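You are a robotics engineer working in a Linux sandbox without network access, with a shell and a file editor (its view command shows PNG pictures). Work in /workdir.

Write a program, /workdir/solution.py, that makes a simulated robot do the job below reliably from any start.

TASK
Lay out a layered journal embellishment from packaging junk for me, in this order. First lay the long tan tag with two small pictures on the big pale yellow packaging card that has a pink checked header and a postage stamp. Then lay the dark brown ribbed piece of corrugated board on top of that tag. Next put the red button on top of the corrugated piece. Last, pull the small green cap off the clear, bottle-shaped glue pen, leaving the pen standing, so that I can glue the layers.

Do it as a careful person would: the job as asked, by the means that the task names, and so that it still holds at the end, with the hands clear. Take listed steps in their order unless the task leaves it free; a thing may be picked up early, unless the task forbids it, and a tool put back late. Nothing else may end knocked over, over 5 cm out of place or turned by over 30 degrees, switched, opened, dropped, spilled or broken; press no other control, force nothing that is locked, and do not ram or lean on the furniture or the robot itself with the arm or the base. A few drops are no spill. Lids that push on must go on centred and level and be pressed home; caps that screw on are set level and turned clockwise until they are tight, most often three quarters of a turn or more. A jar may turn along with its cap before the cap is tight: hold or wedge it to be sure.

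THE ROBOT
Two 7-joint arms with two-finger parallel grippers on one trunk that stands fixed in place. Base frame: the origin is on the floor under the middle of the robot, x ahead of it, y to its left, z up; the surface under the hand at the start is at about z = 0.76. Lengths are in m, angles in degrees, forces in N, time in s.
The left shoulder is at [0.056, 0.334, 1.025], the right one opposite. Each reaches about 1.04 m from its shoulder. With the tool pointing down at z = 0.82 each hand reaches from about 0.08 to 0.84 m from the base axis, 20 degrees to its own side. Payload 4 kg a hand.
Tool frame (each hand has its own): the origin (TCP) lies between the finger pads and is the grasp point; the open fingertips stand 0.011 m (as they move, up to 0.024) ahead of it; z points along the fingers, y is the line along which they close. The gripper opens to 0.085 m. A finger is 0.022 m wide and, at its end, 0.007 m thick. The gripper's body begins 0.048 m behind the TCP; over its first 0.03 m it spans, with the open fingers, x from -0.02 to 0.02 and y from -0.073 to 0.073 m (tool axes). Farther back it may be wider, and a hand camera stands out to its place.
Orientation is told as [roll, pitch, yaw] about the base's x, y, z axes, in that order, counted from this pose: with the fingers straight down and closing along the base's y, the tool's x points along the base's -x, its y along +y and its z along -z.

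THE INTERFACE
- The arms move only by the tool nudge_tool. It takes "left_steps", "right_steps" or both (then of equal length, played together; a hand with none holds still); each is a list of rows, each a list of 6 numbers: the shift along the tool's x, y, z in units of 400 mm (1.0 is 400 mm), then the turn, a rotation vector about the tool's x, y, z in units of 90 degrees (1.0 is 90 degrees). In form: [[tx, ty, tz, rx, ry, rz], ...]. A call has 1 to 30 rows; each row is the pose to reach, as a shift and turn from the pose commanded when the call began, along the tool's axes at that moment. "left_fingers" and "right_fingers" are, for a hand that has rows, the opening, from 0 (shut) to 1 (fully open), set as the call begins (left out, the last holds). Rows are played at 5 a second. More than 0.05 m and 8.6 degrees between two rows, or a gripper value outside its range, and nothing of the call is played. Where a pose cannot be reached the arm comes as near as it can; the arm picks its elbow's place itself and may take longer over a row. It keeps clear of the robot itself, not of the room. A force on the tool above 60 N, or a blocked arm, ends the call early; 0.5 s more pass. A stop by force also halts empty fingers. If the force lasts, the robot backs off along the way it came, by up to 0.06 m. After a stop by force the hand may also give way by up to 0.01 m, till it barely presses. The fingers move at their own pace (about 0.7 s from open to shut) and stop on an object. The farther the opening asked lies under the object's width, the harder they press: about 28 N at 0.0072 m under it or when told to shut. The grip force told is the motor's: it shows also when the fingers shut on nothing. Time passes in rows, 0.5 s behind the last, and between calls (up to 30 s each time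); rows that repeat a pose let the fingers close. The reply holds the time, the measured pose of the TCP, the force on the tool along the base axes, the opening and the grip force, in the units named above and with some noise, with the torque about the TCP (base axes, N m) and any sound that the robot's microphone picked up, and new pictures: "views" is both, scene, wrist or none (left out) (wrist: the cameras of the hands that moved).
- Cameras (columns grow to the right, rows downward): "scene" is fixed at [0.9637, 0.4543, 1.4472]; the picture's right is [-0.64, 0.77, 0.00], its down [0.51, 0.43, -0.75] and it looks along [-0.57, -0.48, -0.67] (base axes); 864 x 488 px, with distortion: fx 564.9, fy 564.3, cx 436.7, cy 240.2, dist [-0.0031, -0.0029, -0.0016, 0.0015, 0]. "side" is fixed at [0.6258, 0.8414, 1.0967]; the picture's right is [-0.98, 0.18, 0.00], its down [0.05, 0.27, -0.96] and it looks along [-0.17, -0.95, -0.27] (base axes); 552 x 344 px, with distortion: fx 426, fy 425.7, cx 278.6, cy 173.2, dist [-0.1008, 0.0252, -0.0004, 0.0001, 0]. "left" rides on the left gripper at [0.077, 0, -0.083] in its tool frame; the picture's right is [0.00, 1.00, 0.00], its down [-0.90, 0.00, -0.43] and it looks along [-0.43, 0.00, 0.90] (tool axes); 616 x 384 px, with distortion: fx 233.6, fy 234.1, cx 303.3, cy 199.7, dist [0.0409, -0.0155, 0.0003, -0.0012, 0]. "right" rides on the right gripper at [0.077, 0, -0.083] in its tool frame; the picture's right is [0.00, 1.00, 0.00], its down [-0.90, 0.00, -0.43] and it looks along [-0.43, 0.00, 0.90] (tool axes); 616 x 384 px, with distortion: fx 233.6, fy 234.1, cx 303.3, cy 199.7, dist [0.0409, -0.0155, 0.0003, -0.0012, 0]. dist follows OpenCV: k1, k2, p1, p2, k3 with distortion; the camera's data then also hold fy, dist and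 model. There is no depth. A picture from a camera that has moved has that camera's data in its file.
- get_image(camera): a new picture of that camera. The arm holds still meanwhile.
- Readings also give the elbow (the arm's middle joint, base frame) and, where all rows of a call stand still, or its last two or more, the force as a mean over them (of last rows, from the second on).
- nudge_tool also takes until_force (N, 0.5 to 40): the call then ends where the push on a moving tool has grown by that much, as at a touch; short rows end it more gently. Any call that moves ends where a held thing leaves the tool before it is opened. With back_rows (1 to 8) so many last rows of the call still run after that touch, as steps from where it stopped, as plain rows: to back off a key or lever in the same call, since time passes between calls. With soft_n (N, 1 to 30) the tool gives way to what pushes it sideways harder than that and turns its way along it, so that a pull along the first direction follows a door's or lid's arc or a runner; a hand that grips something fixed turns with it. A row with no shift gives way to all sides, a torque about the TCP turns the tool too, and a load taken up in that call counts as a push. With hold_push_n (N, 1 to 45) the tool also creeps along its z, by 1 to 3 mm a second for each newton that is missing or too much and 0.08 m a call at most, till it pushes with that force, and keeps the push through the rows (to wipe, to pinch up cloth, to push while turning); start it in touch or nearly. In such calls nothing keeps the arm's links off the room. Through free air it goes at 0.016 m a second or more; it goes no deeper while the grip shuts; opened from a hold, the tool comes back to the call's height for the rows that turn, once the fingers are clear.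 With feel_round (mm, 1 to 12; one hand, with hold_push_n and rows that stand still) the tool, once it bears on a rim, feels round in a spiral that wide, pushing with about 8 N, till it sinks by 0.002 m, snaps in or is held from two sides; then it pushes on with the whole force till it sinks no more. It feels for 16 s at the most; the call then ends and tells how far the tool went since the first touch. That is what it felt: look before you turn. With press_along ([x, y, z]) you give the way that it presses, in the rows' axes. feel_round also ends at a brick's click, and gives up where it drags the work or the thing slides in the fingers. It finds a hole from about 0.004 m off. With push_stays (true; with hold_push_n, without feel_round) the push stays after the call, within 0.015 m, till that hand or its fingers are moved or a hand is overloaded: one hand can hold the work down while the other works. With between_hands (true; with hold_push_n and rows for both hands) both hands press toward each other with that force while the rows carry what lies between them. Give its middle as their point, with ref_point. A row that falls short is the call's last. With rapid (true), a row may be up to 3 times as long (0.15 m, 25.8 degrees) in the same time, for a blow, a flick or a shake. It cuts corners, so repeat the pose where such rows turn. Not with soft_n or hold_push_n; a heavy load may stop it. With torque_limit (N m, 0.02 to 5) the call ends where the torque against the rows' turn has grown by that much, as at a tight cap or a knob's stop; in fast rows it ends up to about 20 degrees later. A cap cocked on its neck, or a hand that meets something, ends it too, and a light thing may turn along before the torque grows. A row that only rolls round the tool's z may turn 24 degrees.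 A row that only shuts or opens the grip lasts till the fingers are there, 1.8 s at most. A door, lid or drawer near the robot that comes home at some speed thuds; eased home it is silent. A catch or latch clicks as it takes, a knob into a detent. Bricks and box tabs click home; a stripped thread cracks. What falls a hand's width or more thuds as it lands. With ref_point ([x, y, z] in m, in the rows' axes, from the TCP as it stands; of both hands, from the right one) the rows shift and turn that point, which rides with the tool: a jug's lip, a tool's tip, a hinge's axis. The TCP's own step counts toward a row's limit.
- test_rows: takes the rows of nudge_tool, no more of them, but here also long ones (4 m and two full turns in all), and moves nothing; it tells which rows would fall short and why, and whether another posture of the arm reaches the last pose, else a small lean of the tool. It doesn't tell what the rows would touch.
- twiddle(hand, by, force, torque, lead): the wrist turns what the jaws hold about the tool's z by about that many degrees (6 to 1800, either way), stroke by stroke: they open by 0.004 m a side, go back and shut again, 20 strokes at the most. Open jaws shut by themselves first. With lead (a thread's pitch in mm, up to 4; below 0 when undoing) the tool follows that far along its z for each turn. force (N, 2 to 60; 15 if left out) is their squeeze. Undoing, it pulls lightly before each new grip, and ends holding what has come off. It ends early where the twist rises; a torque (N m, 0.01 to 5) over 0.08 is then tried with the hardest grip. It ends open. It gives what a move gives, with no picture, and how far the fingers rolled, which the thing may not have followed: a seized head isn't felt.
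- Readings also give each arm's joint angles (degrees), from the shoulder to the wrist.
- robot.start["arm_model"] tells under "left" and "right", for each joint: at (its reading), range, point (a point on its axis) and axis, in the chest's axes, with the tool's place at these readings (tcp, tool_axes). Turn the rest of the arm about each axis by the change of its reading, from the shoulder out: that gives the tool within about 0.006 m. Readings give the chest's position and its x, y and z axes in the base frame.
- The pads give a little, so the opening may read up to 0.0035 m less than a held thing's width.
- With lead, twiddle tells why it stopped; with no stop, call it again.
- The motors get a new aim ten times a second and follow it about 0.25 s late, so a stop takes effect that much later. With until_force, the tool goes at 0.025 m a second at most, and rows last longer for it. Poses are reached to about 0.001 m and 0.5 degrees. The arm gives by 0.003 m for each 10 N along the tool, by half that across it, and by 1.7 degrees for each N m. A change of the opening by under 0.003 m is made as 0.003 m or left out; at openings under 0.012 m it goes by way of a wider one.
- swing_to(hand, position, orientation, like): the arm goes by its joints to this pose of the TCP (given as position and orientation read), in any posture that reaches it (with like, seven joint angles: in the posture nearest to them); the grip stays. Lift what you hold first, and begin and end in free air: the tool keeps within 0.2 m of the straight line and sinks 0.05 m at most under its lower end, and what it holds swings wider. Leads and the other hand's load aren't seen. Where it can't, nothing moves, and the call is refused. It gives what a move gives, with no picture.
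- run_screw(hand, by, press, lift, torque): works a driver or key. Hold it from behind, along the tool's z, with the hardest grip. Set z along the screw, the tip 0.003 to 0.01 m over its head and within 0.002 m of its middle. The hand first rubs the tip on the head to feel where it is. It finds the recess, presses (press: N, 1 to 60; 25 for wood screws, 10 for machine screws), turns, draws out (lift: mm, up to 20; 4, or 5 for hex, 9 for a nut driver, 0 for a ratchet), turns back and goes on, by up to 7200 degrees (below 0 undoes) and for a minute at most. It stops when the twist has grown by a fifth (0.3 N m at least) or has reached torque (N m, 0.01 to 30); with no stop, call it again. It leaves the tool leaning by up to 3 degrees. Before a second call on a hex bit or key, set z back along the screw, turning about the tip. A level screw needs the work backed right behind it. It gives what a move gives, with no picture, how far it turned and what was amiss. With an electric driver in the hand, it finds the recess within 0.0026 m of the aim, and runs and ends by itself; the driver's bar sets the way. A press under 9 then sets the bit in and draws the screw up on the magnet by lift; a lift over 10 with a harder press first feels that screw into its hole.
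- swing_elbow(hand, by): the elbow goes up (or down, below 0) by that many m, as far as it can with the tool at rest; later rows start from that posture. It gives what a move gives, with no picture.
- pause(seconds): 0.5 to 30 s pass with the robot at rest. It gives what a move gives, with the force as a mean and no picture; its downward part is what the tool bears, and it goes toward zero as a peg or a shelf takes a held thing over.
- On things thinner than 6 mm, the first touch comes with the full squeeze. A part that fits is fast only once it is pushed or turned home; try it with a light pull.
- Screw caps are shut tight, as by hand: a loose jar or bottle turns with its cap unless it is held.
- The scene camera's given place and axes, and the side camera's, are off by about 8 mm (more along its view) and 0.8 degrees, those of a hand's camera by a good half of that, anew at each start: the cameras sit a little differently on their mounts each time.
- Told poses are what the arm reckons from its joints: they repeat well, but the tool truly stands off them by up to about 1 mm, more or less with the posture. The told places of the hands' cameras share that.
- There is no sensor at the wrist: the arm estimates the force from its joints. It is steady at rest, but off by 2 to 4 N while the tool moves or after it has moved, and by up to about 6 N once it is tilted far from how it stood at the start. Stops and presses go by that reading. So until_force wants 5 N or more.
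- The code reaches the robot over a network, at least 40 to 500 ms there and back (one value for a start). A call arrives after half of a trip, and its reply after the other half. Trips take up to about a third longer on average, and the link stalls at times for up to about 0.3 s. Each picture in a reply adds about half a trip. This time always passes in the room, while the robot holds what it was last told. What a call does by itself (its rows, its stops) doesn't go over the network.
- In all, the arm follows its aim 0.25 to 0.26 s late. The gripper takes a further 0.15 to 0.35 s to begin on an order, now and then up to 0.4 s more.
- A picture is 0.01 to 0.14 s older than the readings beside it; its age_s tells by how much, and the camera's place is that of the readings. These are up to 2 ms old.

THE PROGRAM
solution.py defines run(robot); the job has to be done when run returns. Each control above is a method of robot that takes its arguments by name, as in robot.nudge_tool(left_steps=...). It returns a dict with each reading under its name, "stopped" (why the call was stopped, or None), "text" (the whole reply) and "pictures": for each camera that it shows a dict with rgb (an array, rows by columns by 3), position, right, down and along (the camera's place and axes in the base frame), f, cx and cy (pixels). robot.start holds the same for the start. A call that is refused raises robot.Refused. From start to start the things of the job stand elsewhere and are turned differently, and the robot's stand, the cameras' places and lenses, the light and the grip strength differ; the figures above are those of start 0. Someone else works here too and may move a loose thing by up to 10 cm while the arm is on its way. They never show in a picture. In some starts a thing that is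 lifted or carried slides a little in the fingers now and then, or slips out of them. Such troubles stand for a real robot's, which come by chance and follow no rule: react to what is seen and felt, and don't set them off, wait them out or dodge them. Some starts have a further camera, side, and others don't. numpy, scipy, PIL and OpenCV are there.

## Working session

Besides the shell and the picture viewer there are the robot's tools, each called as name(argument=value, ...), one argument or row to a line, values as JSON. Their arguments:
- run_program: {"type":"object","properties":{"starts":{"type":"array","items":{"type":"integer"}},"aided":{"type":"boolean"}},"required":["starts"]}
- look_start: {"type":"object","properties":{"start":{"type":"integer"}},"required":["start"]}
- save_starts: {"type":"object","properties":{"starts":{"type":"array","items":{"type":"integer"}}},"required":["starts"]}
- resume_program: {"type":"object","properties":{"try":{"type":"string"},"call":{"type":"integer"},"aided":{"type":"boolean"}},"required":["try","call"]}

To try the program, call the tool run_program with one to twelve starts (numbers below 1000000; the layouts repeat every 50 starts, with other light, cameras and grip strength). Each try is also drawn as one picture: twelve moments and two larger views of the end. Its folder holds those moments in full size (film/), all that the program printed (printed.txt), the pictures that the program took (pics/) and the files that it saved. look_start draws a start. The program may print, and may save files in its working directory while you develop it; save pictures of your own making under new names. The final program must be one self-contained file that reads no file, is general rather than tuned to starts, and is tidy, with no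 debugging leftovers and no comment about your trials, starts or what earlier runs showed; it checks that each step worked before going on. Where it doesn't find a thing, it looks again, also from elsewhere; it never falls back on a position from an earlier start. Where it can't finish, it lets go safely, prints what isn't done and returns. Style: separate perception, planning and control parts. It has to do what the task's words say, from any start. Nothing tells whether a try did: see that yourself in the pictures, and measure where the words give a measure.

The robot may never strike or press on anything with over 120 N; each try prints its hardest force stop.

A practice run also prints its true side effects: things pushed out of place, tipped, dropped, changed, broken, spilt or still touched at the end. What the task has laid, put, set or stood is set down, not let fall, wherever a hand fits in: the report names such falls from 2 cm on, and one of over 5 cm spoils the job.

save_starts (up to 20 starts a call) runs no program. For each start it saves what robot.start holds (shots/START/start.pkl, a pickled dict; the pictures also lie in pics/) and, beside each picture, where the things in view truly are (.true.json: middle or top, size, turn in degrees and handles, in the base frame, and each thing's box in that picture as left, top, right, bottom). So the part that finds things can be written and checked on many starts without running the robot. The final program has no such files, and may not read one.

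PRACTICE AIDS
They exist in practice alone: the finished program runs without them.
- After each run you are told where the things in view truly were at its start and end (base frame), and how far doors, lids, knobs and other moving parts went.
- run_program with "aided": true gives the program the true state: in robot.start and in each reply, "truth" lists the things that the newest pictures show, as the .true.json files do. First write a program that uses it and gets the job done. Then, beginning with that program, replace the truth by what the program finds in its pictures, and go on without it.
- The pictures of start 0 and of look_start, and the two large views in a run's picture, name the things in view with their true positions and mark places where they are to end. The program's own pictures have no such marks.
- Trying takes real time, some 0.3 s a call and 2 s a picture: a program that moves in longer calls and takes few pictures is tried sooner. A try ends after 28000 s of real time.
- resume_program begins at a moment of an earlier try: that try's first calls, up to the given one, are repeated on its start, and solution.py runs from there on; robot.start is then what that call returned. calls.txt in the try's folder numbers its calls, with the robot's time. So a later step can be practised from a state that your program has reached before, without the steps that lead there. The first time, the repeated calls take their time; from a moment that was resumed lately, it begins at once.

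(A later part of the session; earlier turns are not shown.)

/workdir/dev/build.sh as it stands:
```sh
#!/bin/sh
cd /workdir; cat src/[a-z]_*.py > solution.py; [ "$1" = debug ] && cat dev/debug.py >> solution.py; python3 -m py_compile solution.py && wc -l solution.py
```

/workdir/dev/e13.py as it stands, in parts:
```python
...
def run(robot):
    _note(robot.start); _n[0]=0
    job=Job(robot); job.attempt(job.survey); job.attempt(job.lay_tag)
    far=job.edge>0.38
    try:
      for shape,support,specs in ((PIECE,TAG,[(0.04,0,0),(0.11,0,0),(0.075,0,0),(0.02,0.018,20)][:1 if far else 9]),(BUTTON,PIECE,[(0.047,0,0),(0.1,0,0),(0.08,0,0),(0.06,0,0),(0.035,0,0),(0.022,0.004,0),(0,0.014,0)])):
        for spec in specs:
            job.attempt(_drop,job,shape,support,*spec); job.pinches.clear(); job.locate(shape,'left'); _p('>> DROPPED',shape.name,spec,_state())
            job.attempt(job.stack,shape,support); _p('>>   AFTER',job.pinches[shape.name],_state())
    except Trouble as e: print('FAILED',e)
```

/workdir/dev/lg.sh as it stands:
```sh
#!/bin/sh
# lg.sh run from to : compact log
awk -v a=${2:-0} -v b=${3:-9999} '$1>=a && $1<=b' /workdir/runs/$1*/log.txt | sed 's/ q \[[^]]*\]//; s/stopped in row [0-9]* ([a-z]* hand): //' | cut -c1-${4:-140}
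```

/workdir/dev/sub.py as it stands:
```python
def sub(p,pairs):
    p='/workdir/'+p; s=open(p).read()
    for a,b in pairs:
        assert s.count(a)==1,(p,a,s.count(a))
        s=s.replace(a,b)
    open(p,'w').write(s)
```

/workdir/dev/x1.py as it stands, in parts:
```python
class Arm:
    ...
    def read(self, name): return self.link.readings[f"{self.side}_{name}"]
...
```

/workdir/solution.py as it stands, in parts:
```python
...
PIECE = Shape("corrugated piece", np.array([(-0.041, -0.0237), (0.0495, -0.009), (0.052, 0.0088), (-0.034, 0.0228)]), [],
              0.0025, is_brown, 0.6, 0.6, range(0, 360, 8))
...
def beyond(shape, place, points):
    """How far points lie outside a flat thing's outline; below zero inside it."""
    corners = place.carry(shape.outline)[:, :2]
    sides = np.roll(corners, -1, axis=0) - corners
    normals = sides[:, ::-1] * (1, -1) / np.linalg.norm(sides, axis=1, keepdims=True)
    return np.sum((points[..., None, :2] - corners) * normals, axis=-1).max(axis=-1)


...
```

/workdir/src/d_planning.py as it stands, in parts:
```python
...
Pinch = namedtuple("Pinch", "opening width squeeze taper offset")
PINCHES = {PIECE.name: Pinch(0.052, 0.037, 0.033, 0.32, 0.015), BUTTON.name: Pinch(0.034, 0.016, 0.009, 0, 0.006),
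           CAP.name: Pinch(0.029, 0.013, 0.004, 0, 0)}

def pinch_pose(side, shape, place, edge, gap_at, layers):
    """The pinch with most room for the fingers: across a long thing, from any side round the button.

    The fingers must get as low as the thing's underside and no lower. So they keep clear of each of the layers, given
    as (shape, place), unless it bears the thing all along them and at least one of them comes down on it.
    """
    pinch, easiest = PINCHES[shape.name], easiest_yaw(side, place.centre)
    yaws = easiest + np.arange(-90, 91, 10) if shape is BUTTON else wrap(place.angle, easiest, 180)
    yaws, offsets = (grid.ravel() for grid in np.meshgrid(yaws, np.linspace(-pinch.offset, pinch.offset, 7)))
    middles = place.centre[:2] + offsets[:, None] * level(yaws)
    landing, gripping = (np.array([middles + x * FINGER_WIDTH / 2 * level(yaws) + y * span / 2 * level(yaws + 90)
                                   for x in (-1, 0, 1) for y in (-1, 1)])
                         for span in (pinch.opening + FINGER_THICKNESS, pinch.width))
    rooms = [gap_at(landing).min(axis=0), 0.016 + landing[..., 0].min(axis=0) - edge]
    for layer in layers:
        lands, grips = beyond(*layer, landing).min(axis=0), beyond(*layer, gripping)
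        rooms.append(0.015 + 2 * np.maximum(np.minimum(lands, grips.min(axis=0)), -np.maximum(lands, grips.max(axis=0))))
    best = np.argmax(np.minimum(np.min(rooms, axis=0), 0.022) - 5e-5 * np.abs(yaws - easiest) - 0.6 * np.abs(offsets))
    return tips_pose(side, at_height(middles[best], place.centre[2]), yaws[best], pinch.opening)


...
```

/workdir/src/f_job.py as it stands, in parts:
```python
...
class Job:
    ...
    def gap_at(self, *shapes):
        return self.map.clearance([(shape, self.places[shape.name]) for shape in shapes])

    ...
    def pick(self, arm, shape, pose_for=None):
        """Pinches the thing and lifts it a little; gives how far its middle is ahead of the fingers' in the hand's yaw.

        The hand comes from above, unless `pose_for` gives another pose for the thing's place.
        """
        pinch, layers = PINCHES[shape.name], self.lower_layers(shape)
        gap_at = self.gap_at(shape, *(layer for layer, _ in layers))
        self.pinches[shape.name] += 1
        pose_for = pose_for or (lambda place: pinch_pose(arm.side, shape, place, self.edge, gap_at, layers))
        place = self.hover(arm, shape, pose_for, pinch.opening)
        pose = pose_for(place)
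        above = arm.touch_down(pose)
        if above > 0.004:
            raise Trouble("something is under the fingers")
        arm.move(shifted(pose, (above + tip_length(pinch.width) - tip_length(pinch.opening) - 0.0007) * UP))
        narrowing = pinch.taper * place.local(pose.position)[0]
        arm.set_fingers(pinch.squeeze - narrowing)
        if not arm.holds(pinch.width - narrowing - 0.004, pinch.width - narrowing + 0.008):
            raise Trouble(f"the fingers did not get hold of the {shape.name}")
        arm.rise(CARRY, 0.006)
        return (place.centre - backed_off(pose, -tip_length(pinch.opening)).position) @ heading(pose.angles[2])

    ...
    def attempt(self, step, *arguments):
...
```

```bash
cd /workdir; cat /tmp/bash_jobs.1000/0dd485ae7e68/std*; sed -i 's/^TRIES=3/TRIES=4/' dev/e13.py; python3 - <<'E'
s=open('/workdir/dev/e13.py').read()
s=s.replace("[(0.04,0,0),(0.11,0,0),(0.075,0,0),(0.02,0.018,20)][:1 if far else 9]","[(0.075,0,0),(0.095,0,0),(0.055,0.005,0),(0.02,0.018,20)][:1 if far else 9]").replace("(0,0.014,0)])):","(0,0.014,0)][:1 if far else 9])):")
open('/workdir/dev/e13.py','w').write(s)
E
dev/build.sh debug; cat dev/e13.py >> solution.py
```

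```text
real	22m19.700s
user	40m15.638s
sys	0m19.031s
2
023_start10 22 
023_start3 16 
023_start6 20 
023_start7 24 
023_start8 20 
023_start9 24 
028_start11 17 
028_start12 22 
028_start13 17 
028_start14 24 
028_start15 22 
028_start16 18 
028_start17 25 
028_start18 22 
028_start19 17 
028_start20 22 
030_start11 26 
030_start12 72 
030_start15 35 WRONG corr 83 [0.51 0.14]
1559 solution.py
```

run_program(
  starts=[15,11,12],
  aided=true,
)

```text
start 15: the program ran to its end; ended at 312 s after 158 calls; force stops 0; side effects: none; picture: runs/031_start15/film.png
truly, at the start (base frame, m): finished kraft tag middle [0.527, -0.122, 0.761], turned -127.0 degrees; cream hang card with a checked header middle [0.777, 0.095, 0.762], turned -85.0 degrees; piece of inked corrugated board middle [0.499, 0.102, 0.761], turned 125.0 degrees; red button middle [0.643, -0.022, 0.761], turned 133.0 degrees; glue pen middle [0.836, -0.018, 0.818], turned -116.0 degrees; blue button middle [0.565, 0.22, 0.761], turned -90.0 degrees; strip of white gauze middle [0.695, -0.33, 0.761], its own corners [[0.673, -0.26, 0.761], [0.681, -0.405, 0.76], [0.717, -0.403, 0.76], [0.707, -0.257, 0.762]], 96% lying open; barcode flap of the game carton middle [0.739, 0.302, 0.772], turned to -0.0 degrees (shut -5.0, open 150.0); blue side tab of the game carton middle [0.767, 0.219, 0.772], turned to -0.0 degrees (shut -5.0, open 150.0); rose-gold stapler middle [0.779, -0.111, 0.774], turned 13.0 degrees; staple magazine middle [0.777, -0.1, 0.774], turned to -0.0 degrees (shut 0.0, open 4.0); stapler arm middle [0.78, -0.078, 0.774], turned to -0.0 degrees (shut 0.0, open 7.0); strip of peeled liner middle [0.8, -0.23, 0.76], turned -90.0 degrees; plain white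 card middle [0.803, 0.107, 0.76], turned -97.0 degrees; cap of the glue pen middle [0.835, -0.019, 0.871], turned -116.0 degrees; long white offcut middle [0.774, 0.386, 0.76], turned -89.0 degrees
truly, at the end (base frame, m): finished kraft tag middle [0.759, 0.092, 0.762], turned -169.0 degrees; cream hang card with a checked header middle [0.778, 0.095, 0.762], turned -84.0 degrees; piece of inked corrugated board middle [0.764, 0.085, 0.764], turned 111.0 degrees; red button middle [0.764, 0.092, 0.767], turned -160.0 degrees; glue pen middle [0.836, -0.019, 0.818], turned -116.0 degrees; plain white card middle [0.803, 0.107, 0.76], turned -97.0 degrees; cap of the glue pen middle [0.836, -0.019, 0.871], turned -116.0 degrees; blue side tab of the game carton middle [0.767, 0.219, 0.771], turned to -0.2 degrees (shut -5.0, open 150.0); windmill postage stamp middle [0.853, 0.127, 0.763], turned -86.0 degrees; plum-headed sticker card sealed in its sleeve middle [0.875, 0.127, 0.761], turned -132.0 degrees; aged tan card middle [0.839, -0.015, 0.761], turned -135.0 degrees; stapler arm middle [0.78, -0.078, 0.774], turned to -0.0 degrees (shut 0.0, open 7.0); barcode flap of the game carton middle [0.739, 0.302, 0.771], turned to -0.5 degrees (shut -5.0, open 150.0); blue button middle [0.565, 0.22, 0.761], turned -90.0 degrees; strip of tape backing middle [0.862, -0.028, 0.762], its own corners [[0.853, -0.016, 0.763], [0.863, -0.042, 0.762], [0.871, -0.041, 0.762], [0.859, -0.013, 0.763]], 100% lying open; thin torn strip middle [0.892, 0.0, 0.76], its own corners [[0.88, 0.02, 0.76], [0.896, -0.024, 0.76], [0.9, -0.023, 0.76], [0.897, 0.003, 0.76]], 100% lying open
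truly, parts that move: barcode flap of the game carton turns from -5 (shut) to 150 (open) degrees: -0 at the start, -0.5 to -0 on the way, -0.5 at the end; blue side tab of the game carton turns from -5 (shut) to 150 (open) degrees: -0 at the start, -0.2 to -0 on the way, -0.2 at the end; staple magazine turns from 0 (shut) to 4 (open) degrees: -0 at the start, -0 to -0 on the way, -0 at the end; stapler arm turns from 0 (shut) to 7 (open) degrees: -0 at the start, -0 to -0 on the way, -0 at the end; punch lever turns from 0 (shut) to 22 (open) degrees: -0 at the start, -0 to -0 on the way, -0 at the end

start 11: the program ran to its end; ended at 778 s after 410 calls; force stops 0; side effects: none; picture: runs/031_start11/film.png
truly, at the start (base frame, m): finished kraft tag middle [0.49, -0.142, 0.761], turned -45.0 degrees; cream hang card with a checked header middle [0.677, 0.145, 0.762], turned -85.0 degrees; piece of inked corrugated board middle [0.402, 0.162, 0.761], turned -133.0 degrees; red button middle [0.42, 0.255, 0.761], turned 147.0 degrees; glue pen middle [0.736, 0.032, 0.818], turned -116.0 degrees; blue button middle [0.465, 0.27, 0.761], turned -90.0 degrees; blue side tab of the game carton middle [0.667, 0.269, 0.772], turned to -0.0 degrees (shut -5.0, open 150.0); barcode flap of the game carton middle [0.639, 0.352, 0.772], turned to -0.0 degrees (shut -5.0, open 150.0); plain white card middle [0.703, 0.157, 0.76], turned -97.0 degrees; cap of the glue pen middle [0.735, 0.031, 0.871], turned -116.0 degrees; windmill postage stamp middle [0.753, 0.177, 0.763], turned -86.0 degrees; long white offcut middle [0.674, 0.436, 0.76], turned -89.0 degrees; strip of white gauze middle [0.595, -0.28, 0.761], its own corners [[0.573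, -0.21, 0.761], [0.581, -0.355, 0.76], [0.617, -0.353, 0.76], [0.607, -0.206, 0.762]], 96% lying open; plum-headed sticker card sealed in its sleeve middle [0.774, 0.177, 0.761], turned -132.0 degrees; flattened game carton middle [0.775, 0.338, 0.77], turned -90.0 degrees; rose-gold stapler middle [0.679, -0.061, 0.774], turned 13.0 degrees
truly, at the end (base frame, m): finished kraft tag middle [0.676, 0.125, 0.763], turned 7.0 degrees; cream hang card with a checked header middle [0.68, 0.14, 0.762], turned -85.0 degrees; piece of inked corrugated board middle [0.668, 0.136, 0.764], turned -67.0 degrees; red button middle [0.585, 0.113, 0.762], turned -172.0 degrees; glue pen middle [0.738, 0.032, 0.817], turned -117.0 degrees; short white slip of paper middle [0.55, -0.45, 0.76], its own corners [[0.541, -0.439, 0.76], [0.557, -0.461, 0.76], [0.562, -0.458, 0.76], [0.562, -0.458, 0.76]], 100% lying open; blue button middle [0.465, 0.27, 0.761], turned -90.0 degrees; barcode flap of the game carton middle [0.64, 0.351, 0.771], turned to -1.9 degrees (shut -5.0, open 150.0); strip of white gauze middle [0.595, -0.28, 0.761], its own corners [[0.573, -0.21, 0.761], [0.581, -0.355, 0.76], [0.617, -0.353, 0.76], [0.607, -0.206, 0.762]], 96% lying open; long white offcut middle [0.674, 0.436, 0.76], turned -89.0 degrees; blank manila tag middle [0.66, 0.55, 0.76], turned -84.0 degrees; blue side tab of the game carton middle [0.668, 0.268, 0.771], turned to -0.9 degrees (shut -5.0, open 150.0); punch lever middle [0.755, -0.37, 0.81], turned to -0.0 degrees (shut 0.0, open 22.0); one-hole punch middle [0.74, -0.37, 0.78], turned -90.0 degrees
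truly, parts that move: blue side tab of the game carton turns from -5 (shut) to 150 (open) degrees: -0 at the start, -0.9 to -0 on the way, -0.9 at the end; barcode flap of the game carton turns from -5 (shut) to 150 (open) degrees: -0 at the start, -1.9 to -0 on the way, -1.9 at the end; punch lever turns from 0 (shut) to 22 (open) degrees: -0 at the start, -0 to -0 on the way, -0 at the end; staple magazine turns from 0 (shut) to 4 (open) degrees: -0 at the start, -0 to -0 on the way, -0 at the end; stapler arm turns from 0 (shut) to 7 (open) degrees: -0 at the start, -0 to -0 on the way, -0 at the end
Trouble: the corrugated piece is no longer where it was.
Trouble: the fingers did not get hold of the red button.
Trouble: the fingers did not get hold of the red button.
Trouble: the fingers did not get hold of the red button.
Trouble: the fingers did not get hold of the red button.
Trouble: the fingers did not get hold of the red button.
FAILED the fingers did not get hold of the red button

start 12: the program ran to its end; ended at 551 s after 316 calls; force stops 0; side effects: none; picture: runs/031_start12/film.png
truly, at the start (base frame, m): finished kraft tag middle [0.437, -0.211, 0.761], turned -158.0 degrees; cream hang card with a checked header middle [0.727, 0.095, 0.762], turned -85.0 degrees; piece of inked corrugated board middle [0.487, 0.063, 0.761], turned -51.0 degrees; red button middle [0.528, 0.183, 0.761], turned -91.0 degrees; glue pen middle [0.786, -0.018, 0.818], turned -116.0 degrees; blue button middle [0.515, 0.22, 0.761], turned -90.0 degrees; barcode flap of the game carton middle [0.689, 0.302, 0.772], turned to -0.0 degrees (shut -5.0, open 150.0); blue side tab of the game carton middle [0.717, 0.219, 0.772], turned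 to -0.0 degrees (shut -5.0, open 150.0); long white offcut middle [0.724, 0.386, 0.76], turned -89.0 degrees; plain white card middle [0.753, 0.107, 0.76], turned -97.0 degrees; cap of the glue pen middle [0.785, -0.019, 0.871], turned -116.0 degrees; strip of white gauze middle [0.645, -0.33, 0.761], its own corners [[0.623, -0.26, 0.761], [0.631, -0.405, 0.76], [0.667, -0.403, 0.76], [0.657, -0.256, 0.762]], 96% lying open; windmill postage stamp middle [0.803, 0.127, 0.763], turned -86.0 degrees; flattened game carton middle [0.825, 0.288, 0.77], turned -90.0 degrees; blank manila tag middle [0.71, 0.5, 0.76], turned -84.0 degrees; rose-gold stapler middle [0.729, -0.111, 0.774], turned 13.0 degrees
truly, at the end (base frame, m): finished kraft tag middle [0.716, 0.096, 0.762], turned -169.0 degrees; cream hang card with a checked header middle [0.735, 0.095, 0.762], turned -84.0 degrees; piece of inked corrugated board middle [0.722, 0.099, 0.764], turned -68.0 degrees; red button middle [0.673, 0.081, 0.764], turned -25.0 degrees; glue pen middle [0.788, -0.019, 0.818], turned -118.0 degrees; short white slip of paper middle [0.6, -0.5, 0.76], its own corners [[0.591, -0.489, 0.76], [0.607, -0.511, 0.76], [0.612, -0.508, 0.76], [0.612, -0.508, 0.76]], 100% lying open; blue button middle [0.515, 0.22, 0.761], turned -90.0 degrees; strip of white gauze middle [0.645, -0.33, 0.761], its own corners [[0.623, -0.26, 0.761], [0.631, -0.405, 0.76], [0.667, -0.403, 0.76], [0.657, -0.256, 0.762]], 96% lying open; barcode flap of the game carton middle [0.689, 0.302, 0.771], turned to -1.3 degrees (shut -5.0, open 150.0); blank manila tag middle [0.71, 0.5, 0.76], turned -84.0 degrees; long white offcut middle [0.724, 0.386, 0.76], turned -89.0 degrees; punch lever middle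 [0.805, -0.42, 0.81], turned to -0.0 degrees (shut 0.0, open 22.0); blue side tab of the game carton middle [0.717, 0.219, 0.771], turned to -0.6 degrees (shut -5.0, open 150.0)
truly, parts that move: barcode flap of the game carton turns from -5 (shut) to 150 (open) degrees: -0 at the start, -1.3 to -0 on the way, -1.3 at the end; blue side tab of the game carton turns from -5 (shut) to 150 (open) degrees: -0 at the start, -0.6 to -0 on the way, -0.6 at the end; punch lever turns from 0 (shut) to 22 (open) degrees: -0 at the start, -0 to -0 on the way, -0 at the end; staple magazine turns from 0 (shut) to 4 (open) degrees: -0 at the start, -0 to -0 on the way, -0 at the end; stapler arm turns from 0 (shut) to 7 (open) degrees: -0 at the start, -0 to -0 on the way, -0 at the end
Trouble: the fingers did not get hold of the red button.
Trouble: the fingers did not get hold of the red button.
Trouble: the fingers did not get hold of the red button.
Trouble: the fingers did not get hold of the red button.
FAILED the fingers did not get hold of the red button
```

```bash
cd /workdir; for s in 15 11 12; do echo == $s; grep -E ">>" runs/031_start$s/log.txt | sed 's/\[0\./ /g; s/, 0\./ /g; s/\.0\]//g' | cut -c1-150; done; for s in 11 12; do n=$(grep "DROPPED" runs/031_start$s/log.txt | tail -1| awk '{print $1}'); dev/lg.sh 031_start$s $((n+4)) $((n+26)) 140 | grep -vE "park|look_over|withdraw"; done
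```

```text
== 15
 95 >> DROPPED corrugated piece (0.075, 0, 0) tag 76 095 762, -174 car 777 095 762, -85 cor 689 079 765, 109 red 643, -0.022 761, 133
117 >>   AFTER 1 tag 76 093 762, -169 car 777 095 762, -84 cor 765 087 764, 111 red 643, -0.022 761, 133
135 >> DROPPED red button (0.047, 0, 0) tag 76 093 762, -169 car 777 095 762, -84 cor 765 087 764, 111 red 717 084 766, 177
158 >>   AFTER 1 tag 759 092 762, -169 car 778 095 762, -84 cor 764 085 764, 111 red 764 092 767, -160
== 11
 82 >> Trouble: the corrugated piece is no longer where it was.
103 >> DROPPED corrugated piece (0.075, 0, 0) tag 678 145 763, 6 car 677 145 762, -85 cor 604 142 763, -71 red 42 255 761, 147
125 >>   AFTER 1 tag 678 145 763, 6 car 678 145 762, -85 cor 672 151 764, -72 red 42 255 761, 147
143 >> DROPPED corrugated piece (0.095, 0, 0) tag 678 144 763, 6 car 678 145 762, -84 cor 578 14 762, -72 red 42 255 761, 147
165 >>   AFTER 1 tag 678 144 763, 6 car 678 145 762, -84 cor 674 148 764, -71 red 42 255 761, 147
182 >> DROPPED corrugated piece (0.055 005, 0) tag 678 143 763, 6 car 678 145 762, -84 cor 619 138 763, -71 red 42 255 761, 147
204 >>   AFTER 1 tag 679 141 763, 7 car 679 144 762, -84 cor 673 149 764, -72 red 42 255 761, 147
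221 >> DROPPED corrugated piece (0.02 018, 20) tag 678 143 763, 6 car 679 146 762, -84 cor 654 125 763, -49 red 42 255 761, 147
243 >>   AFTER 1 tag 679 143 763, 7 car 68 145 762, -84 cor 674 148 764, -71 red 42 255 761, 147
261 >> DROPPED red button (0.047, 0, 0) tag 679 143 763, 7 car 68 145 762, -84 cor 674 148 764, -71 red 626 136 764, 180
272 >> Trouble: the fingers did not get hold of the red button.
298 >>   AFTER 2 tag 679 139 763, 7 car 68 144 762, -84 cor 674 146 764, -70 red 671 142 767, 164
315 >> DROPPED red button (0.1, 0, 0) tag 676 131 763, 7 car 68 144 762, -84 cor 67 137 764, -70 red 57 123 761, -167
337 >>   AFTER 1 tag 676 131 763, 7 car 68 144 762, -84 cor 67 138 764, -70 red 669 13 767, -159
354 >> DROPPED red button (0.08, 0, 0) tag 675 131 763, 7 car 68 144 762, -84 cor 667 142 764, -68 red 585 12 762, -170
365 >> Trouble: the fingers did not get hold of the red button.
379 >> Trouble: the fingers did not get hold of the red button.
393 >> Trouble: the fingers did not get hold of the red button.
407 >> Trouble: the fingers did not get hold of the red button.
410 >> FAILED the fingers did not get hold of the red button
== 12
103 >> DROPPED corrugated piece (0.075, 0, 0) tag 715 095 763, -173 car 727 095 762, -85 cor 646 089 765, -70 red 528 183 761, -91
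125 >>   AFTER 1 tag 714 095 762, -169 car 728 095 762, -85 cor 723 099 764, -71 red 528 183 761, -91
142 >> DROPPED corrugated piece (0.095, 0, 0) tag 713 096 762, -169 car 727 096 762, -85 cor 623 082 764, -67 red 528 183 761, -91
164 >>   AFTER 1 tag 713 096 762, -170 car 728 096 762, -85 cor 719 1 764, -66 red 528 183 761, -91
181 >> DROPPED corrugated piece (0.055 005, 0) tag 712 096 762, -170 car 728 096 762, -85 cor 665 085 765, -66 red 528 183 761, -91
203 >>   AFTER 1 tag 712 092 762, -168 car 728 093 762, -84 cor 721 1 764, -69 red 528 183 761, -91
220 >> DROPPED corrugated piece (0.02 018, 20) tag 712 095 762, -169 car 729 094 762, -84 cor 699 073 765, -45 red 528 183 761, -91
242 >>   AFTER 1 tag 711 094 762, -168 car 729 093 762, -84 cor 717 096 764, -68 red 528 183 761, -91
260 >> DROPPED red button (0.047, 0, 0) tag 711 094 762, -168 car 729 093 762, -84 cor 717 096 764, -68 red 668 08 764, -26
271 >> Trouble: the fingers did not get hold of the red button.
285 >> Trouble: the fingers did not get hold of the red button.
299 >> Trouble: the fingers did not get hold of the red button.
313 >> Trouble: the fingers did not get hold of the red button.
316 >> FAILED the fingers did not get hold of the red button
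358    find corrugated piece 0.03 [0.667, 0.136, 0.763] 10 err [-0.4, 0.7] 0.5
359 t665 move<travel<hover l [0.592, 0.1205, 0.8153] [0, 0, -172] Fz 1.3 w 0.0848 0.2 
360    find red button 0.05 [0.588, 0.12, 0.762] -0 err [2.8, -0.5] 0.0
361 t668 set_fingers<hover<pick l [0.5916, 0.1203, 0.815] [0, 0, -172] Fz 1.1 w 0.0337 0.1 
362 t669 touch_down<pick<stack l [0.5948, 0.1204, 0.7935] [0, 0, -172] Fz -0.4 w 0.0337 0.1 
363 t672 touch_down<pick<stack l [0.5938, 0.1201, 0.7847] [0, 0, -172] Fz 1.4 w 0.034 0.1 the force on the tool changed by as much as was as
364 t673 move<pick<stack l [0.5934, 0.1202, 0.785] [0, 0, -172] Fz 2.7 w 0.034 0.3 
365 t675 set_fingers<pick<stack l [0.5949, 0.1196, 0.7874] [0, 0, -172] Fz 5.5 w 0.01 0.0 
365       ~ finished kraft [0.675, 0.134, 0.763] 7.0 1 [0.761, 0.765]
365 >> Trouble: the fingers did not get hold of the red button.
370    find red button 0.03 [0.586, 0.119, 0.762] 0 err [1.0, -0.5] 0.0
372    find corrugated piece 0.03 [0.667, 0.138, 0.763] 10 err [-0.9, 0.9] 0.1
373 t696 move<travel<hover l [0.5918, 0.1202, 0.8162] [0, 0, -172] Fz 0.7 w 0.0852 0.0 
374    find red button 0.05 [0.587, 0.12, 0.762] -0 err [2.1, -0.3] 0.0
375 t699 set_fingers<hover<pick l [0.5914, 0.1202, 0.8159] [0, 0, -172] Fz 1.7 w 0.034 0.0 
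376 t701 touch_down<pick<stack l [0.5928, 0.1201, 0.7925] [0, 0, -172] Fz -0.2 w 0.034 0.0 
377 t703 touch_down<pick<stack l [0.5931, 0.1205, 0.7848] [0, 0, -172] Fz 1.9 w 0.034 0.0 the force on the tool changed by as much as was as
378 t704 move<pick<stack l [0.5928, 0.1213, 0.7848] [0, 0, -172] Fz -0.2 w 0.034 0.2 
379 t706 set_fingers<pick<stack l [0.5944, 0.1208, 0.7875] [0, 0, -172] Fz 6.4 w 0.0083 0.1 
379 >> Trouble: the fingers did not get hold of the red button.
264    find corrugated piece 0.03 [0.717, 0.088, 0.763] 10 err [-1.3, -0.6] 0.3
265 t450 move<travel<hover l [0.6624, 0.0777, 0.8159] [0, 0, -173] Fz -1.5 w 0.0852 0.0 
266    find red button 0.05 [0.67, 0.079, 0.763] -0 err [1.7, -1.1] 0.0
267 t452 set_fingers<hover<pick l [0.6627, 0.0781, 0.8167] [0, 0, -173] Fz -1.5 w 0.0336 0.2 
268 t454 touch_down<pick<stack l [0.6641, 0.0785, 0.7944] [0, 0, 178] Fz -1.2 w 0.0336 0.0 
269 t456 touch_down<pick<stack l [0.6639, 0.0788, 0.7866] [0, 0, 177] Fz 0.6 w 0.0336 0.1 the force on the tool changed by as much as was as
270 t456 move<pick<stack l [0.6639, 0.0788, 0.7866] [0, 0, 177] Fz 0.6 w 0.0336 0.0 
271 t458 set_fingers<pick<stack l [0.6642, 0.0787, 0.7888] [0, 0, 178] Fz 2.3 w 0.0096 0.0 
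271 >> Trouble: the fingers did not get hold of the red button.
276    find red button 0.03 [0.671, 0.078, 0.763] -0 err [1.8, -2.2] 0.0
278    find corrugated piece 0.03 [0.718, 0.09, 0.763] 9 err [-1.2, -1.1] -0.2
279 t477 move<travel<hover l [0.6651, 0.0774, 0.8161] [0, 0, 178] Fz -0.6 w 0.0847 0.2 
280    find red button 0.05 [0.671, 0.078, 0.763] 0 err [1.6, -1.9] 0.0
281 t479 set_fingers<hover<pick l [0.6649, 0.0776, 0.8163] [0, 0, 178] Fz -0.7 w 0.0341 0.0 
282 t481 touch_down<pick<stack l [0.6642, 0.0785, 0.7936] [0, 0, 178] Fz -0.7 w 0.0341 0.0 
283 t483 touch_down<pick<stack l [0.6652, 0.078, 0.7868] [0, 0, 177] Fz 0.2 w 0.0341 0.0 the force on the tool changed by as much as was ask
284 t484 move<pick<stack l [0.6645, 0.079, 0.7869] [0, 0, 178] Fz -0.3 w 0.0341 0.7 
285 t486 set_fingers<pick<stack l [0.665, 0.0781, 0.7889] [0, 0, 178] Fz 0.5 w 0.0101 0.1 
285       ~ windmill posta [0.809, 0.123, 0.763] -88.0 1 [0.762, 0.763]
285 >> Trouble: the fingers did not get hold of the red button.
```

```bash
cd /workdir; python3 - <<'E'
exec(open('dev/sub.py').read())
sub('src/d_planning.py',[('def pinch_pose(side, shape, place, edge, gap_at, layers):','def pinch_pose(side, shape, place, edge, gap_at, layers, tried):'),
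('0.009, 0, 0.006)','0.009, 0, 0.0045)'),
('''unless it bears the thing all along them and at least one of them comes down on it.
''','''unless it bears the thing where they grip and at least one of them comes down on it.
    The pinch that is preferred changes with the number of those tried before.
'''),
('''        rooms.append(0.015 + 2 * np.maximum(np.minimum(lands, grips.min(axis=0)), -np.maximum(lands, grips.max(axis=0))))
    best = np.argmax(np.minimum(np.min(rooms, axis=0), 0.022) - 5e-5 * np.abs(yaws - easiest) - 0.6 * np.abs(offsets))
''','''        bears = grips.max(axis=0) if shape is PIECE else beyond(*layer, place.centre)
        rooms.append(0.015 + 2 * np.maximum(np.minimum(lands, grips.min(axis=0)), -np.maximum(lands, bears)))
    whim = np.sin(2.4 * tried)
    costs = 1e-4 * np.abs(yaws - easiest - 90 * whim) + 0.6 * np.abs(offsets - 0.01 * whim * (shape is PIECE))
    best = np.argmax(np.minimum(np.min(rooms, axis=0), 0.022) - costs)
''')])
sub('src/f_job.py',[('''        gap_at = self.gap_at(shape, *(layer for layer, _ in layers))
''','''        gap_at, tried = self.gap_at(shape, *(layer for layer, _ in layers)), self.pinches[shape.name]
'''),('self.edge, gap_at, layers))','self.edge, gap_at, layers, tried))')])
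s=open('dev/e13.py').read()
s=s.replace("[(0.075,0,0),(0.095,0,0),(0.055,0.005,0),(0.02,0.018,20)][:1 if far else 9]","[(0.06,0,0)]").replace('TRIES=4','TRIES=7').replace("job.pinches.clear();","job.pinches[shape.name]=1;").replace("[:1 if far else 9]","[:3 if far else 9]")
s=s.replace("job.attempt(_drop,job","job.pinches.clear(); job.attempt(_drop,job")
open('dev/e13.py','w').write(s)
E
dev/build.sh debug; cat dev/e13.py >> solution.py
```

```text
1563 solution.py
```

run_program(
  starts=[11,12,13],
  aided=true,
)

```text
start 11: the program ran to its end; ended at 677 s after 331 calls; force stops 0; side effects: none; picture: runs/032_start11/film.png
truly, at the start (base frame, m): finished kraft tag middle [0.49, -0.142, 0.761], turned -45.0 degrees; cream hang card with a checked header middle [0.677, 0.145, 0.762], turned -85.0 degrees; piece of inked corrugated board middle [0.402, 0.162, 0.761], turned -133.0 degrees; red button middle [0.42, 0.255, 0.761], turned 147.0 degrees; glue pen middle [0.736, 0.032, 0.818], turned -116.0 degrees; blue button middle [0.465, 0.27, 0.761], turned -90.0 degrees; blue side tab of the game carton middle [0.667, 0.269, 0.772], turned to -0.0 degrees (shut -5.0, open 150.0); barcode flap of the game carton middle [0.639, 0.352, 0.772], turned to -0.0 degrees (shut -5.0, open 150.0); plain white card middle [0.703, 0.157, 0.76], turned -97.0 degrees; cap of the glue pen middle [0.735, 0.031, 0.871], turned -116.0 degrees; windmill postage stamp middle [0.753, 0.177, 0.763], turned -86.0 degrees; long white offcut middle [0.674, 0.436, 0.76], turned -89.0 degrees; strip of white gauze middle [0.595, -0.28, 0.761], its own corners [[0.573, -0.21, 0.761], [0.581, -0.355, 0.76], [0.617, -0.353, 0.76], [0.607, -0.206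, 0.762]], 96% lying open; plum-headed sticker card sealed in its sleeve middle [0.774, 0.177, 0.761], turned -132.0 degrees; flattened game carton middle [0.775, 0.338, 0.77], turned -90.0 degrees; rose-gold stapler middle [0.679, -0.061, 0.774], turned 13.0 degrees
truly, at the end (base frame, m): finished kraft tag middle [0.658, 0.147, 0.763], turned -3.0 degrees; cream hang card with a checked header middle [0.663, 0.151, 0.762], turned -90.0 degrees; piece of inked corrugated board middle [0.652, 0.151, 0.764], turned -82.0 degrees; red button middle [0.575, 0.131, 0.763], turned -133.0 degrees; glue pen middle [0.732, 0.03, 0.817], turned -112.0 degrees; short white slip of paper middle [0.55, -0.45, 0.76], its own corners [[0.541, -0.439, 0.76], [0.557, -0.461, 0.76], [0.562, -0.458, 0.76], [0.562, -0.458, 0.76]], 100% lying open; blue button middle [0.465, 0.27, 0.761], turned -90.0 degrees; barcode flap of the game carton middle [0.639, 0.352, 0.771], turned to -1.8 degrees (shut -5.0, open 150.0); strip of white gauze middle [0.595, -0.28, 0.761], its own corners [[0.573, -0.21, 0.761], [0.581, -0.355, 0.76], [0.617, -0.353, 0.76], [0.607, -0.206, 0.762]], 96% lying open; long white offcut middle [0.674, 0.436, 0.76], turned -89.0 degrees; blank manila tag middle [0.66, 0.55, 0.76], turned -84.0 degrees; blue side tab of the game carton middle [0.666, 0.269, 0.771], turned to -0.8 degrees (shut -5.0, open 150.0); punch lever middle [0.755, -0.37, 0.81], turned to -0.0 degrees (shut 0.0, open 22.0); one-hole punch middle [0.74, -0.37, 0.78], turned -90.0 degrees
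truly, parts that move: blue side tab of the game carton turns from -5 (shut) to 150 (open) degrees: -0 at the start, -0.8 to -0 on the way, -0.8 at the end; barcode flap of the game carton turns from -5 (shut) to 150 (open) degrees: -0 at the start, -1.8 to -0 on the way, -1.8 at the end; punch lever turns from 0 (shut) to 22 (open) degrees: -0 at the start, -0 to -0 on the way, -0 at the end; staple magazine turns from 0 (shut) to 4 (open) degrees: -0 at the start, -0 to -0 on the way, -0 at the end; stapler arm turns from 0 (shut) to 7 (open) degrees: -0 at the start, -0 to -0 on the way, -0 at the end
Trouble: the fingers did not get hold of the red button.
Trouble: the red button did not end on the middle of the corrugated piece.
Trouble: the fingers did not get hold of the red button.
Trouble: the fingers did not get hold of the red button.
Trouble: the fingers did not get hold of the red button.
Trouble: the fingers did not get hold of the red button.
Trouble: the fingers did not get hold of the red button.
Trouble: the fingers did not get hold of the red button.
Trouble: the fingers did not get hold of the red button.
FAILED the fingers did not get hold of the red button

start 12: the program ran to its end; ended at 482 s after 242 calls; force stops 0; side effects: none; picture: runs/032_start12/film.png
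truly, at the start (base frame, m): finished kraft tag middle [0.437, -0.211, 0.761], turned -158.0 degrees; cream hang card with a checked header middle [0.727, 0.095, 0.762], turned -85.0 degrees; piece of inked corrugated board middle [0.487, 0.063, 0.761], turned -51.0 degrees; red button middle [0.528, 0.183, 0.761], turned -91.0 degrees; glue pen middle [0.786, -0.018, 0.818], turned -116.0 degrees; blue button middle [0.515, 0.22, 0.761], turned -90.0 degrees; barcode flap of the game carton middle [0.689, 0.302, 0.772], turned to -0.0 degrees (shut -5.0, open 150.0); blue side tab of the game carton middle [0.717, 0.219, 0.772], turned to -0.0 degrees (shut -5.0, open 150.0); long white offcut middle [0.724, 0.386, 0.76], turned -89.0 degrees; plain white card middle [0.753, 0.107, 0.76], turned -97.0 degrees; cap of the glue pen middle [0.785, -0.019, 0.871], turned -116.0 degrees; strip of white gauze middle [0.645, -0.33, 0.761], its own corners [[0.623, -0.26, 0.761], [0.631, -0.405, 0.76], [0.667, -0.403, 0.76], [0.657, -0.256, 0.762]], 96% lying open; windmill postage stamp middle [0.803, 0.127, 0.763], turned -86.0 degrees; flattened game carton middle [0.825, 0.288, 0.77], turned -90.0 degrees; blank manila tag middle [0.71, 0.5, 0.76], turned -84.0 degrees; rose-gold stapler middle [0.729, -0.111, 0.774], turned 13.0 degrees
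truly, at the end (base frame, m): finished kraft tag middle [0.705, 0.104, 0.764], turned -169.0 degrees; cream hang card with a checked header middle [0.727, 0.097, 0.763], turned -84.0 degrees; piece of inked corrugated board middle [0.714, 0.104, 0.765], turned -68.0 degrees; red button middle [0.666, 0.077, 0.765], turned -24.0 degrees; glue pen middle [0.786, -0.018, 0.818], turned -116.0 degrees; short white slip of paper middle [0.6, -0.5, 0.76], its own corners [[0.591, -0.489, 0.76], [0.607, -0.511, 0.76], [0.612, -0.508, 0.76], [0.612, -0.508, 0.76]], 100% lying open; blue button middle [0.515, 0.22, 0.761], turned -90.0 degrees; strip of white gauze middle [0.645, -0.33, 0.761], its own corners [[0.623, -0.26, 0.761], [0.631, -0.405, 0.76], [0.667, -0.403, 0.76], [0.657, -0.256, 0.762]], 96% lying open; barcode flap of the game carton middle [0.688, 0.303, 0.77], turned to -2.3 degrees (shut -5.0, open 150.0); blank manila tag middle [0.71, 0.5, 0.76], turned -84.0 degrees; long white offcut middle [0.724, 0.386, 0.76], turned -89.0 degrees; blue side tab of the game carton middle [0.716, 0.219, 0.772], turned to -1.1 degrees (shut -5.0, open 150.0); punch lever middle [0.805, -0.42, 0.81], turned to -0.0 degrees (shut 0.0, open 22.0)
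truly, parts that move: barcode flap of the game carton turns from -5 (shut) to 150 (open) degrees: -0 at the start, -2.3 to -0 on the way, -2.3 at the end; blue side tab of the game carton turns from -5 (shut) to 150 (open) degrees: -0 at the start, -1.1 to -0 on the way, -1.1 at the end; punch lever turns from 0 (shut) to 22 (open) degrees: -0 at the start, -0 to -0 on the way, -0 at the end; staple magazine turns from 0 (shut) to 4 (open) degrees: -0 at the start, -0 to -0 on the way, -0 at the end; stapler arm turns from 0 (shut) to 7 (open) degrees: -0 at the start, -0 to -0 on the way, -0 at the end
Trouble: the fingers did not get hold of the red button.
Trouble: the fingers did not get hold of the red button.
Trouble: the fingers did not get hold of the red button.
Trouble: the fingers did not get hold of the red button.
Trouble: the fingers did not get hold of the red button.
Trouble: the fingers did not get hold of the red button.
Trouble: the fingers did not get hold of the red button.
FAILED the fingers did not get hold of the red button

start 13: the program ran to its end; ended at 734 s after 463 calls; force stops 0; side effects: none; picture: runs/032_start13/film.png
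truly, at the start (base frame, m): finished kraft tag middle [0.417, -0.234, 0.761], turned 137.0 degrees; cream hang card with a checked header middle [0.727, 0.195, 0.762], turned -85.0 degrees; piece of inked corrugated board middle [0.437, 0.143, 0.761], turned 150.0 degrees; red button middle [0.411, -0.04, 0.761], turned 143.0 degrees; glue pen middle [0.786, 0.082, 0.818], turned -116.0 degrees; blue button middle [0.515, 0.32, 0.761], turned -90.0 degrees; cap of the glue pen middle [0.785, 0.081, 0.871], turned -116.0 degrees; blue side tab of the game carton middle [0.717, 0.319, 0.772], turned to -0.0 degrees (shut -5.0, open 150.0); strip of white gauze middle [0.645, -0.23, 0.761], its own corners [[0.623, -0.16, 0.761], [0.631, -0.305, 0.76], [0.667, -0.303, 0.76], [0.657, -0.156, 0.762]], 96% lying open; plain white card middle [0.753, 0.207, 0.76], turned -97.0 degrees; barcode flap of the game carton middle [0.689, 0.402, 0.772], turned to -0.0 degrees (shut -5.0, open 150.0); stapler arm middle [0.73, 0.022, 0.774], turned to -0.0 degrees (shut 0.0, open 7.0); staple magazine middle [0.727, 0.0, 0.774], turned to -0.0 degrees (shut 0.0, open 4.0); windmill postage stamp middle [0.803, 0.227, 0.763], turned -86.0 degrees; rose-gold stapler middle [0.729, -0.011, 0.774], turned 13.0 degrees; aged tan card middle [0.789, 0.085, 0.761], turned -135.0 degrees
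truly, at the end (base frame, m): finished kraft tag middle [0.677, 0.242, 0.763], turned -8.0 degrees; cream hang card with a checked header middle [0.696, 0.232, 0.761], turned -88.0 degrees; piece of inked corrugated board middle [0.662, 0.243, 0.763], turned 96.0 degrees; red button middle [0.671, 0.242, 0.766], turned 39.0 degrees; glue pen middle [0.787, 0.082, 0.817], turned -117.0 degrees; blue side tab of the game carton middle [0.718, 0.319, 0.771], turned to -0.9 degrees (shut -5.0, open 150.0); plain white card middle [0.753, 0.207, 0.76], turned -97.0 degrees; blue button middle [0.515, 0.32, 0.761], turned -90.0 degrees; windmill postage stamp middle [0.773, 0.259, 0.762], turned -89.0 degrees; barcode flap of the game carton middle [0.69, 0.402, 0.771], turned to -2.0 degrees (shut -5.0, open 150.0); cap of the glue pen middle [0.787, 0.082, 0.87], turned -117.0 degrees; plum-headed sticker card sealed in its sleeve middle [0.823, 0.227, 0.761], turned -133.0 degrees; aged tan card middle [0.789, 0.085, 0.76], turned -135.0 degrees; flattened game carton middle [0.825, 0.388, 0.77], turned -90.0 degrees; stapler arm middle [0.73, 0.022, 0.774], turned to -0.0 degrees (shut 0.0, open 7.0); strip of tape backing middle [0.813, 0.072, 0.761], its own corners [[0.804, 0.084, 0.762], [0.813, 0.058, 0.762], [0.821, 0.059, 0.762], [0.81, 0.087, 0.762]], 100% lying open
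truly, parts that move: blue side tab of the game carton turns from -5 (shut) to 150 (open) degrees: -0 at the start, -0.9 to -0 on the way, -0.9 at the end; barcode flap of the game carton turns from -5 (shut) to 150 (open) degrees: -0 at the start, -2 to -0 on the way, -2 at the end; stapler arm turns from 0 (shut) to 7 (open) degrees: -0 at the start, -0 to -0 on the way, -0 at the end; staple magazine turns from 0 (shut) to 4 (open) degrees: -0 at the start, -0 to -0 on the way, -0 at the end; punch lever turns from 0 (shut) to 22 (open) degrees: -0 at the start, -0 to -0 on the way, -0 at the end
Trouble: the fingers did not get hold of the red button.
Trouble: the fingers did not get hold of the red button.
Trouble: the red button did not end on the middle of the corrugated piece.
Trouble: the red button did not end on the middle of the corrugated piece.
```

```bash
cd /workdir; for s in 11 12 13; do echo == $s; grep -E ">>" runs/032_start$s/log.txt | sed 's/\[0\./ /g; s/, 0\./ /g; s/\.0\]//g; s/Trouble: the//' | cut -c1-130; done
```

```text
== 11
 94 >> DROPPED corrugated piece (0.06, 0, 0) tag 679 146 764, 7 car 677 145 762, -85 cor 615 145 763, -72 red 42 255 761, 147
117 >>   AFTER 2 tag 679 145 763, 7 car 677 145 762, -85 cor 674 151 764, -72 red 42 255 761, 147
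135 >> DROPPED red button (0.047, 0, 0) tag 679 145 763, 7 car 677 145 762, -85 cor 674 151 764, -72 red 627 14 765, 179
146 >>  fingers did not get hold of the red button.
171 >>  red button did not end on the middle of the corrugated piece.
177 >>   AFTER 3 tag 68 144 764, 5 car 677 144 762, -84 cor 675 151 764, -74 red 672 15 767, -165
194 >> DROPPED red button (0.1, 0, 0) tag 678 139 763, 4 car 677 143 762, -84 cor 672 145 764, -75 red 57 136 762, -141
216 >>   AFTER 2 tag 677 143 763, 2 car 677 144 762, -85 cor 672 15 764, -77 red 67 141 767, -147
233 >> DROPPED red button (0.08, 0, 0) tag 673 136 763, 2 car 677 143 762, -85 cor 666 141 764, -77 red 586 14 763, -117
244 >>  fingers did not get hold of the red button.
258 >>  fingers did not get hold of the red button.
272 >>  fingers did not get hold of the red button.
286 >>  fingers did not get hold of the red button.
300 >>  fingers did not get hold of the red button.
314 >>  fingers did not get hold of the red button.
328 >>  fingers did not get hold of the red button.
331 >> FAILED the fingers did not get hold of the red button
== 12
103 >> DROPPED corrugated piece (0.06, 0, 0) tag 71 096 762, -173 car 727 095 762, -85 cor 657 093 765, -70 red 528 183 761, -91
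126 >>   AFTER 2 tag 71 099 765, -173 car 727 096 764, -84 cor 716 1 766, -70 red 528 183 761, -91
144 >> DROPPED red button (0.047, 0, 0) tag 71 099 765, -173 car 727 096 764, -84 cor 716 1 766, -70 red 667 087 766, -28
155 >>  fingers did not get hold of the red button.
169 >>  fingers did not get hold of the red button.
183 >>  fingers did not get hold of the red button.
197 >>  fingers did not get hold of the red button.
211 >>  fingers did not get hold of the red button.
225 >>  fingers did not get hold of the red button.
239 >>  fingers did not get hold of the red button.
242 >> FAILED the fingers did not get hold of the red button
== 13
122 >> DROPPED corrugated piece (0.06, 0, 0) tag 719 193 763, -6 car 728 195 762, -85 cor 654 193 763, 96 red 411, -0.04 761, 143
144 >>   AFTER 2 tag 719 192 763, -5 car 728 195 762, -84 cor 711 188 764, 97 red 411, -0.04 761, 143
162 >> DROPPED red button (0.047, 0, 0) tag 719 192 763, -5 car 728 195 762, -84 cor 711 188 764, 97 red 668 199 766, -165
184 >>   AFTER 2 tag 713 203 763, -5 car 728 195 762, -85 cor 703 2 764, 98 red 711 2 767, 139
202 >> DROPPED red button (0.1, 0, 0) tag 712 202 763, -5 car 728 195 762, -84 cor 702 198 764, 99 red 602 214 761, 165
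224 >>   AFTER 2 tag 712 202 763, -4 car 728 195 762, -84 cor 702 2 764, 99 red 704 207 767, 147
242 >> DROPPED red button (0.08, 0, 0) tag 711 202 763, -4 car 728 195 762, -84 cor 7 201 763, 99 red 624 212 762, 158
253 >>  fingers did not get hold of the red button.
267 >>  fingers did not get hold of the red button.
292 >>   AFTER 4 tag 708 205 763, -6 car 727 196 762, -85 cor 697 202 764, 98 red 701 208 767, 140
309 >> DROPPED red button (0.06, 0, 0) tag 709 214 763, -6 car 728 205 762, -86 cor 697 213 763, 98 red 637 214 763, 129
331 >>   AFTER 2 tag 71 221 763, -8 car 729 211 762, -88 cor 698 219 763, 96 red 701 219 767, 128
349 >> DROPPED red button (0.035, 0, 0) tag 71 221 763, -8 car 728 211 762, -87 cor 698 22 763, 96 red 662 23 766, 126
371 >>  red button did not end on the middle of the corrugated piece.
377 >>   AFTER 2 tag 702 227 763, -8 car 72 218 762, -87 cor 689 226 763, 96 red 699 226 767, 70
396 >> DROPPED red button (0.022 004, 0) tag 702 229 763, -8 car 721 219 762, -88 cor 69 23 763, 96 red 669 232 766, 67
418 >>  red button did not end on the middle of the corrugated piece.
424 >>   AFTER 2 tag 694 235 763, -8 car 713 225 761, -88 cor 681 236 763, 96 red 689 237 766, 8
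441 >> DROPPED red button (0 014, 0) tag 686 235 763, -8 car 704 225 761, -88 cor 67 236 763, 96 red 685 228 767, 101
463 >>   AFTER 2 tag 677 242 763, -8 car 696 232 761, -88 cor 662 243 763, 96 red 671 242 766, 39
```

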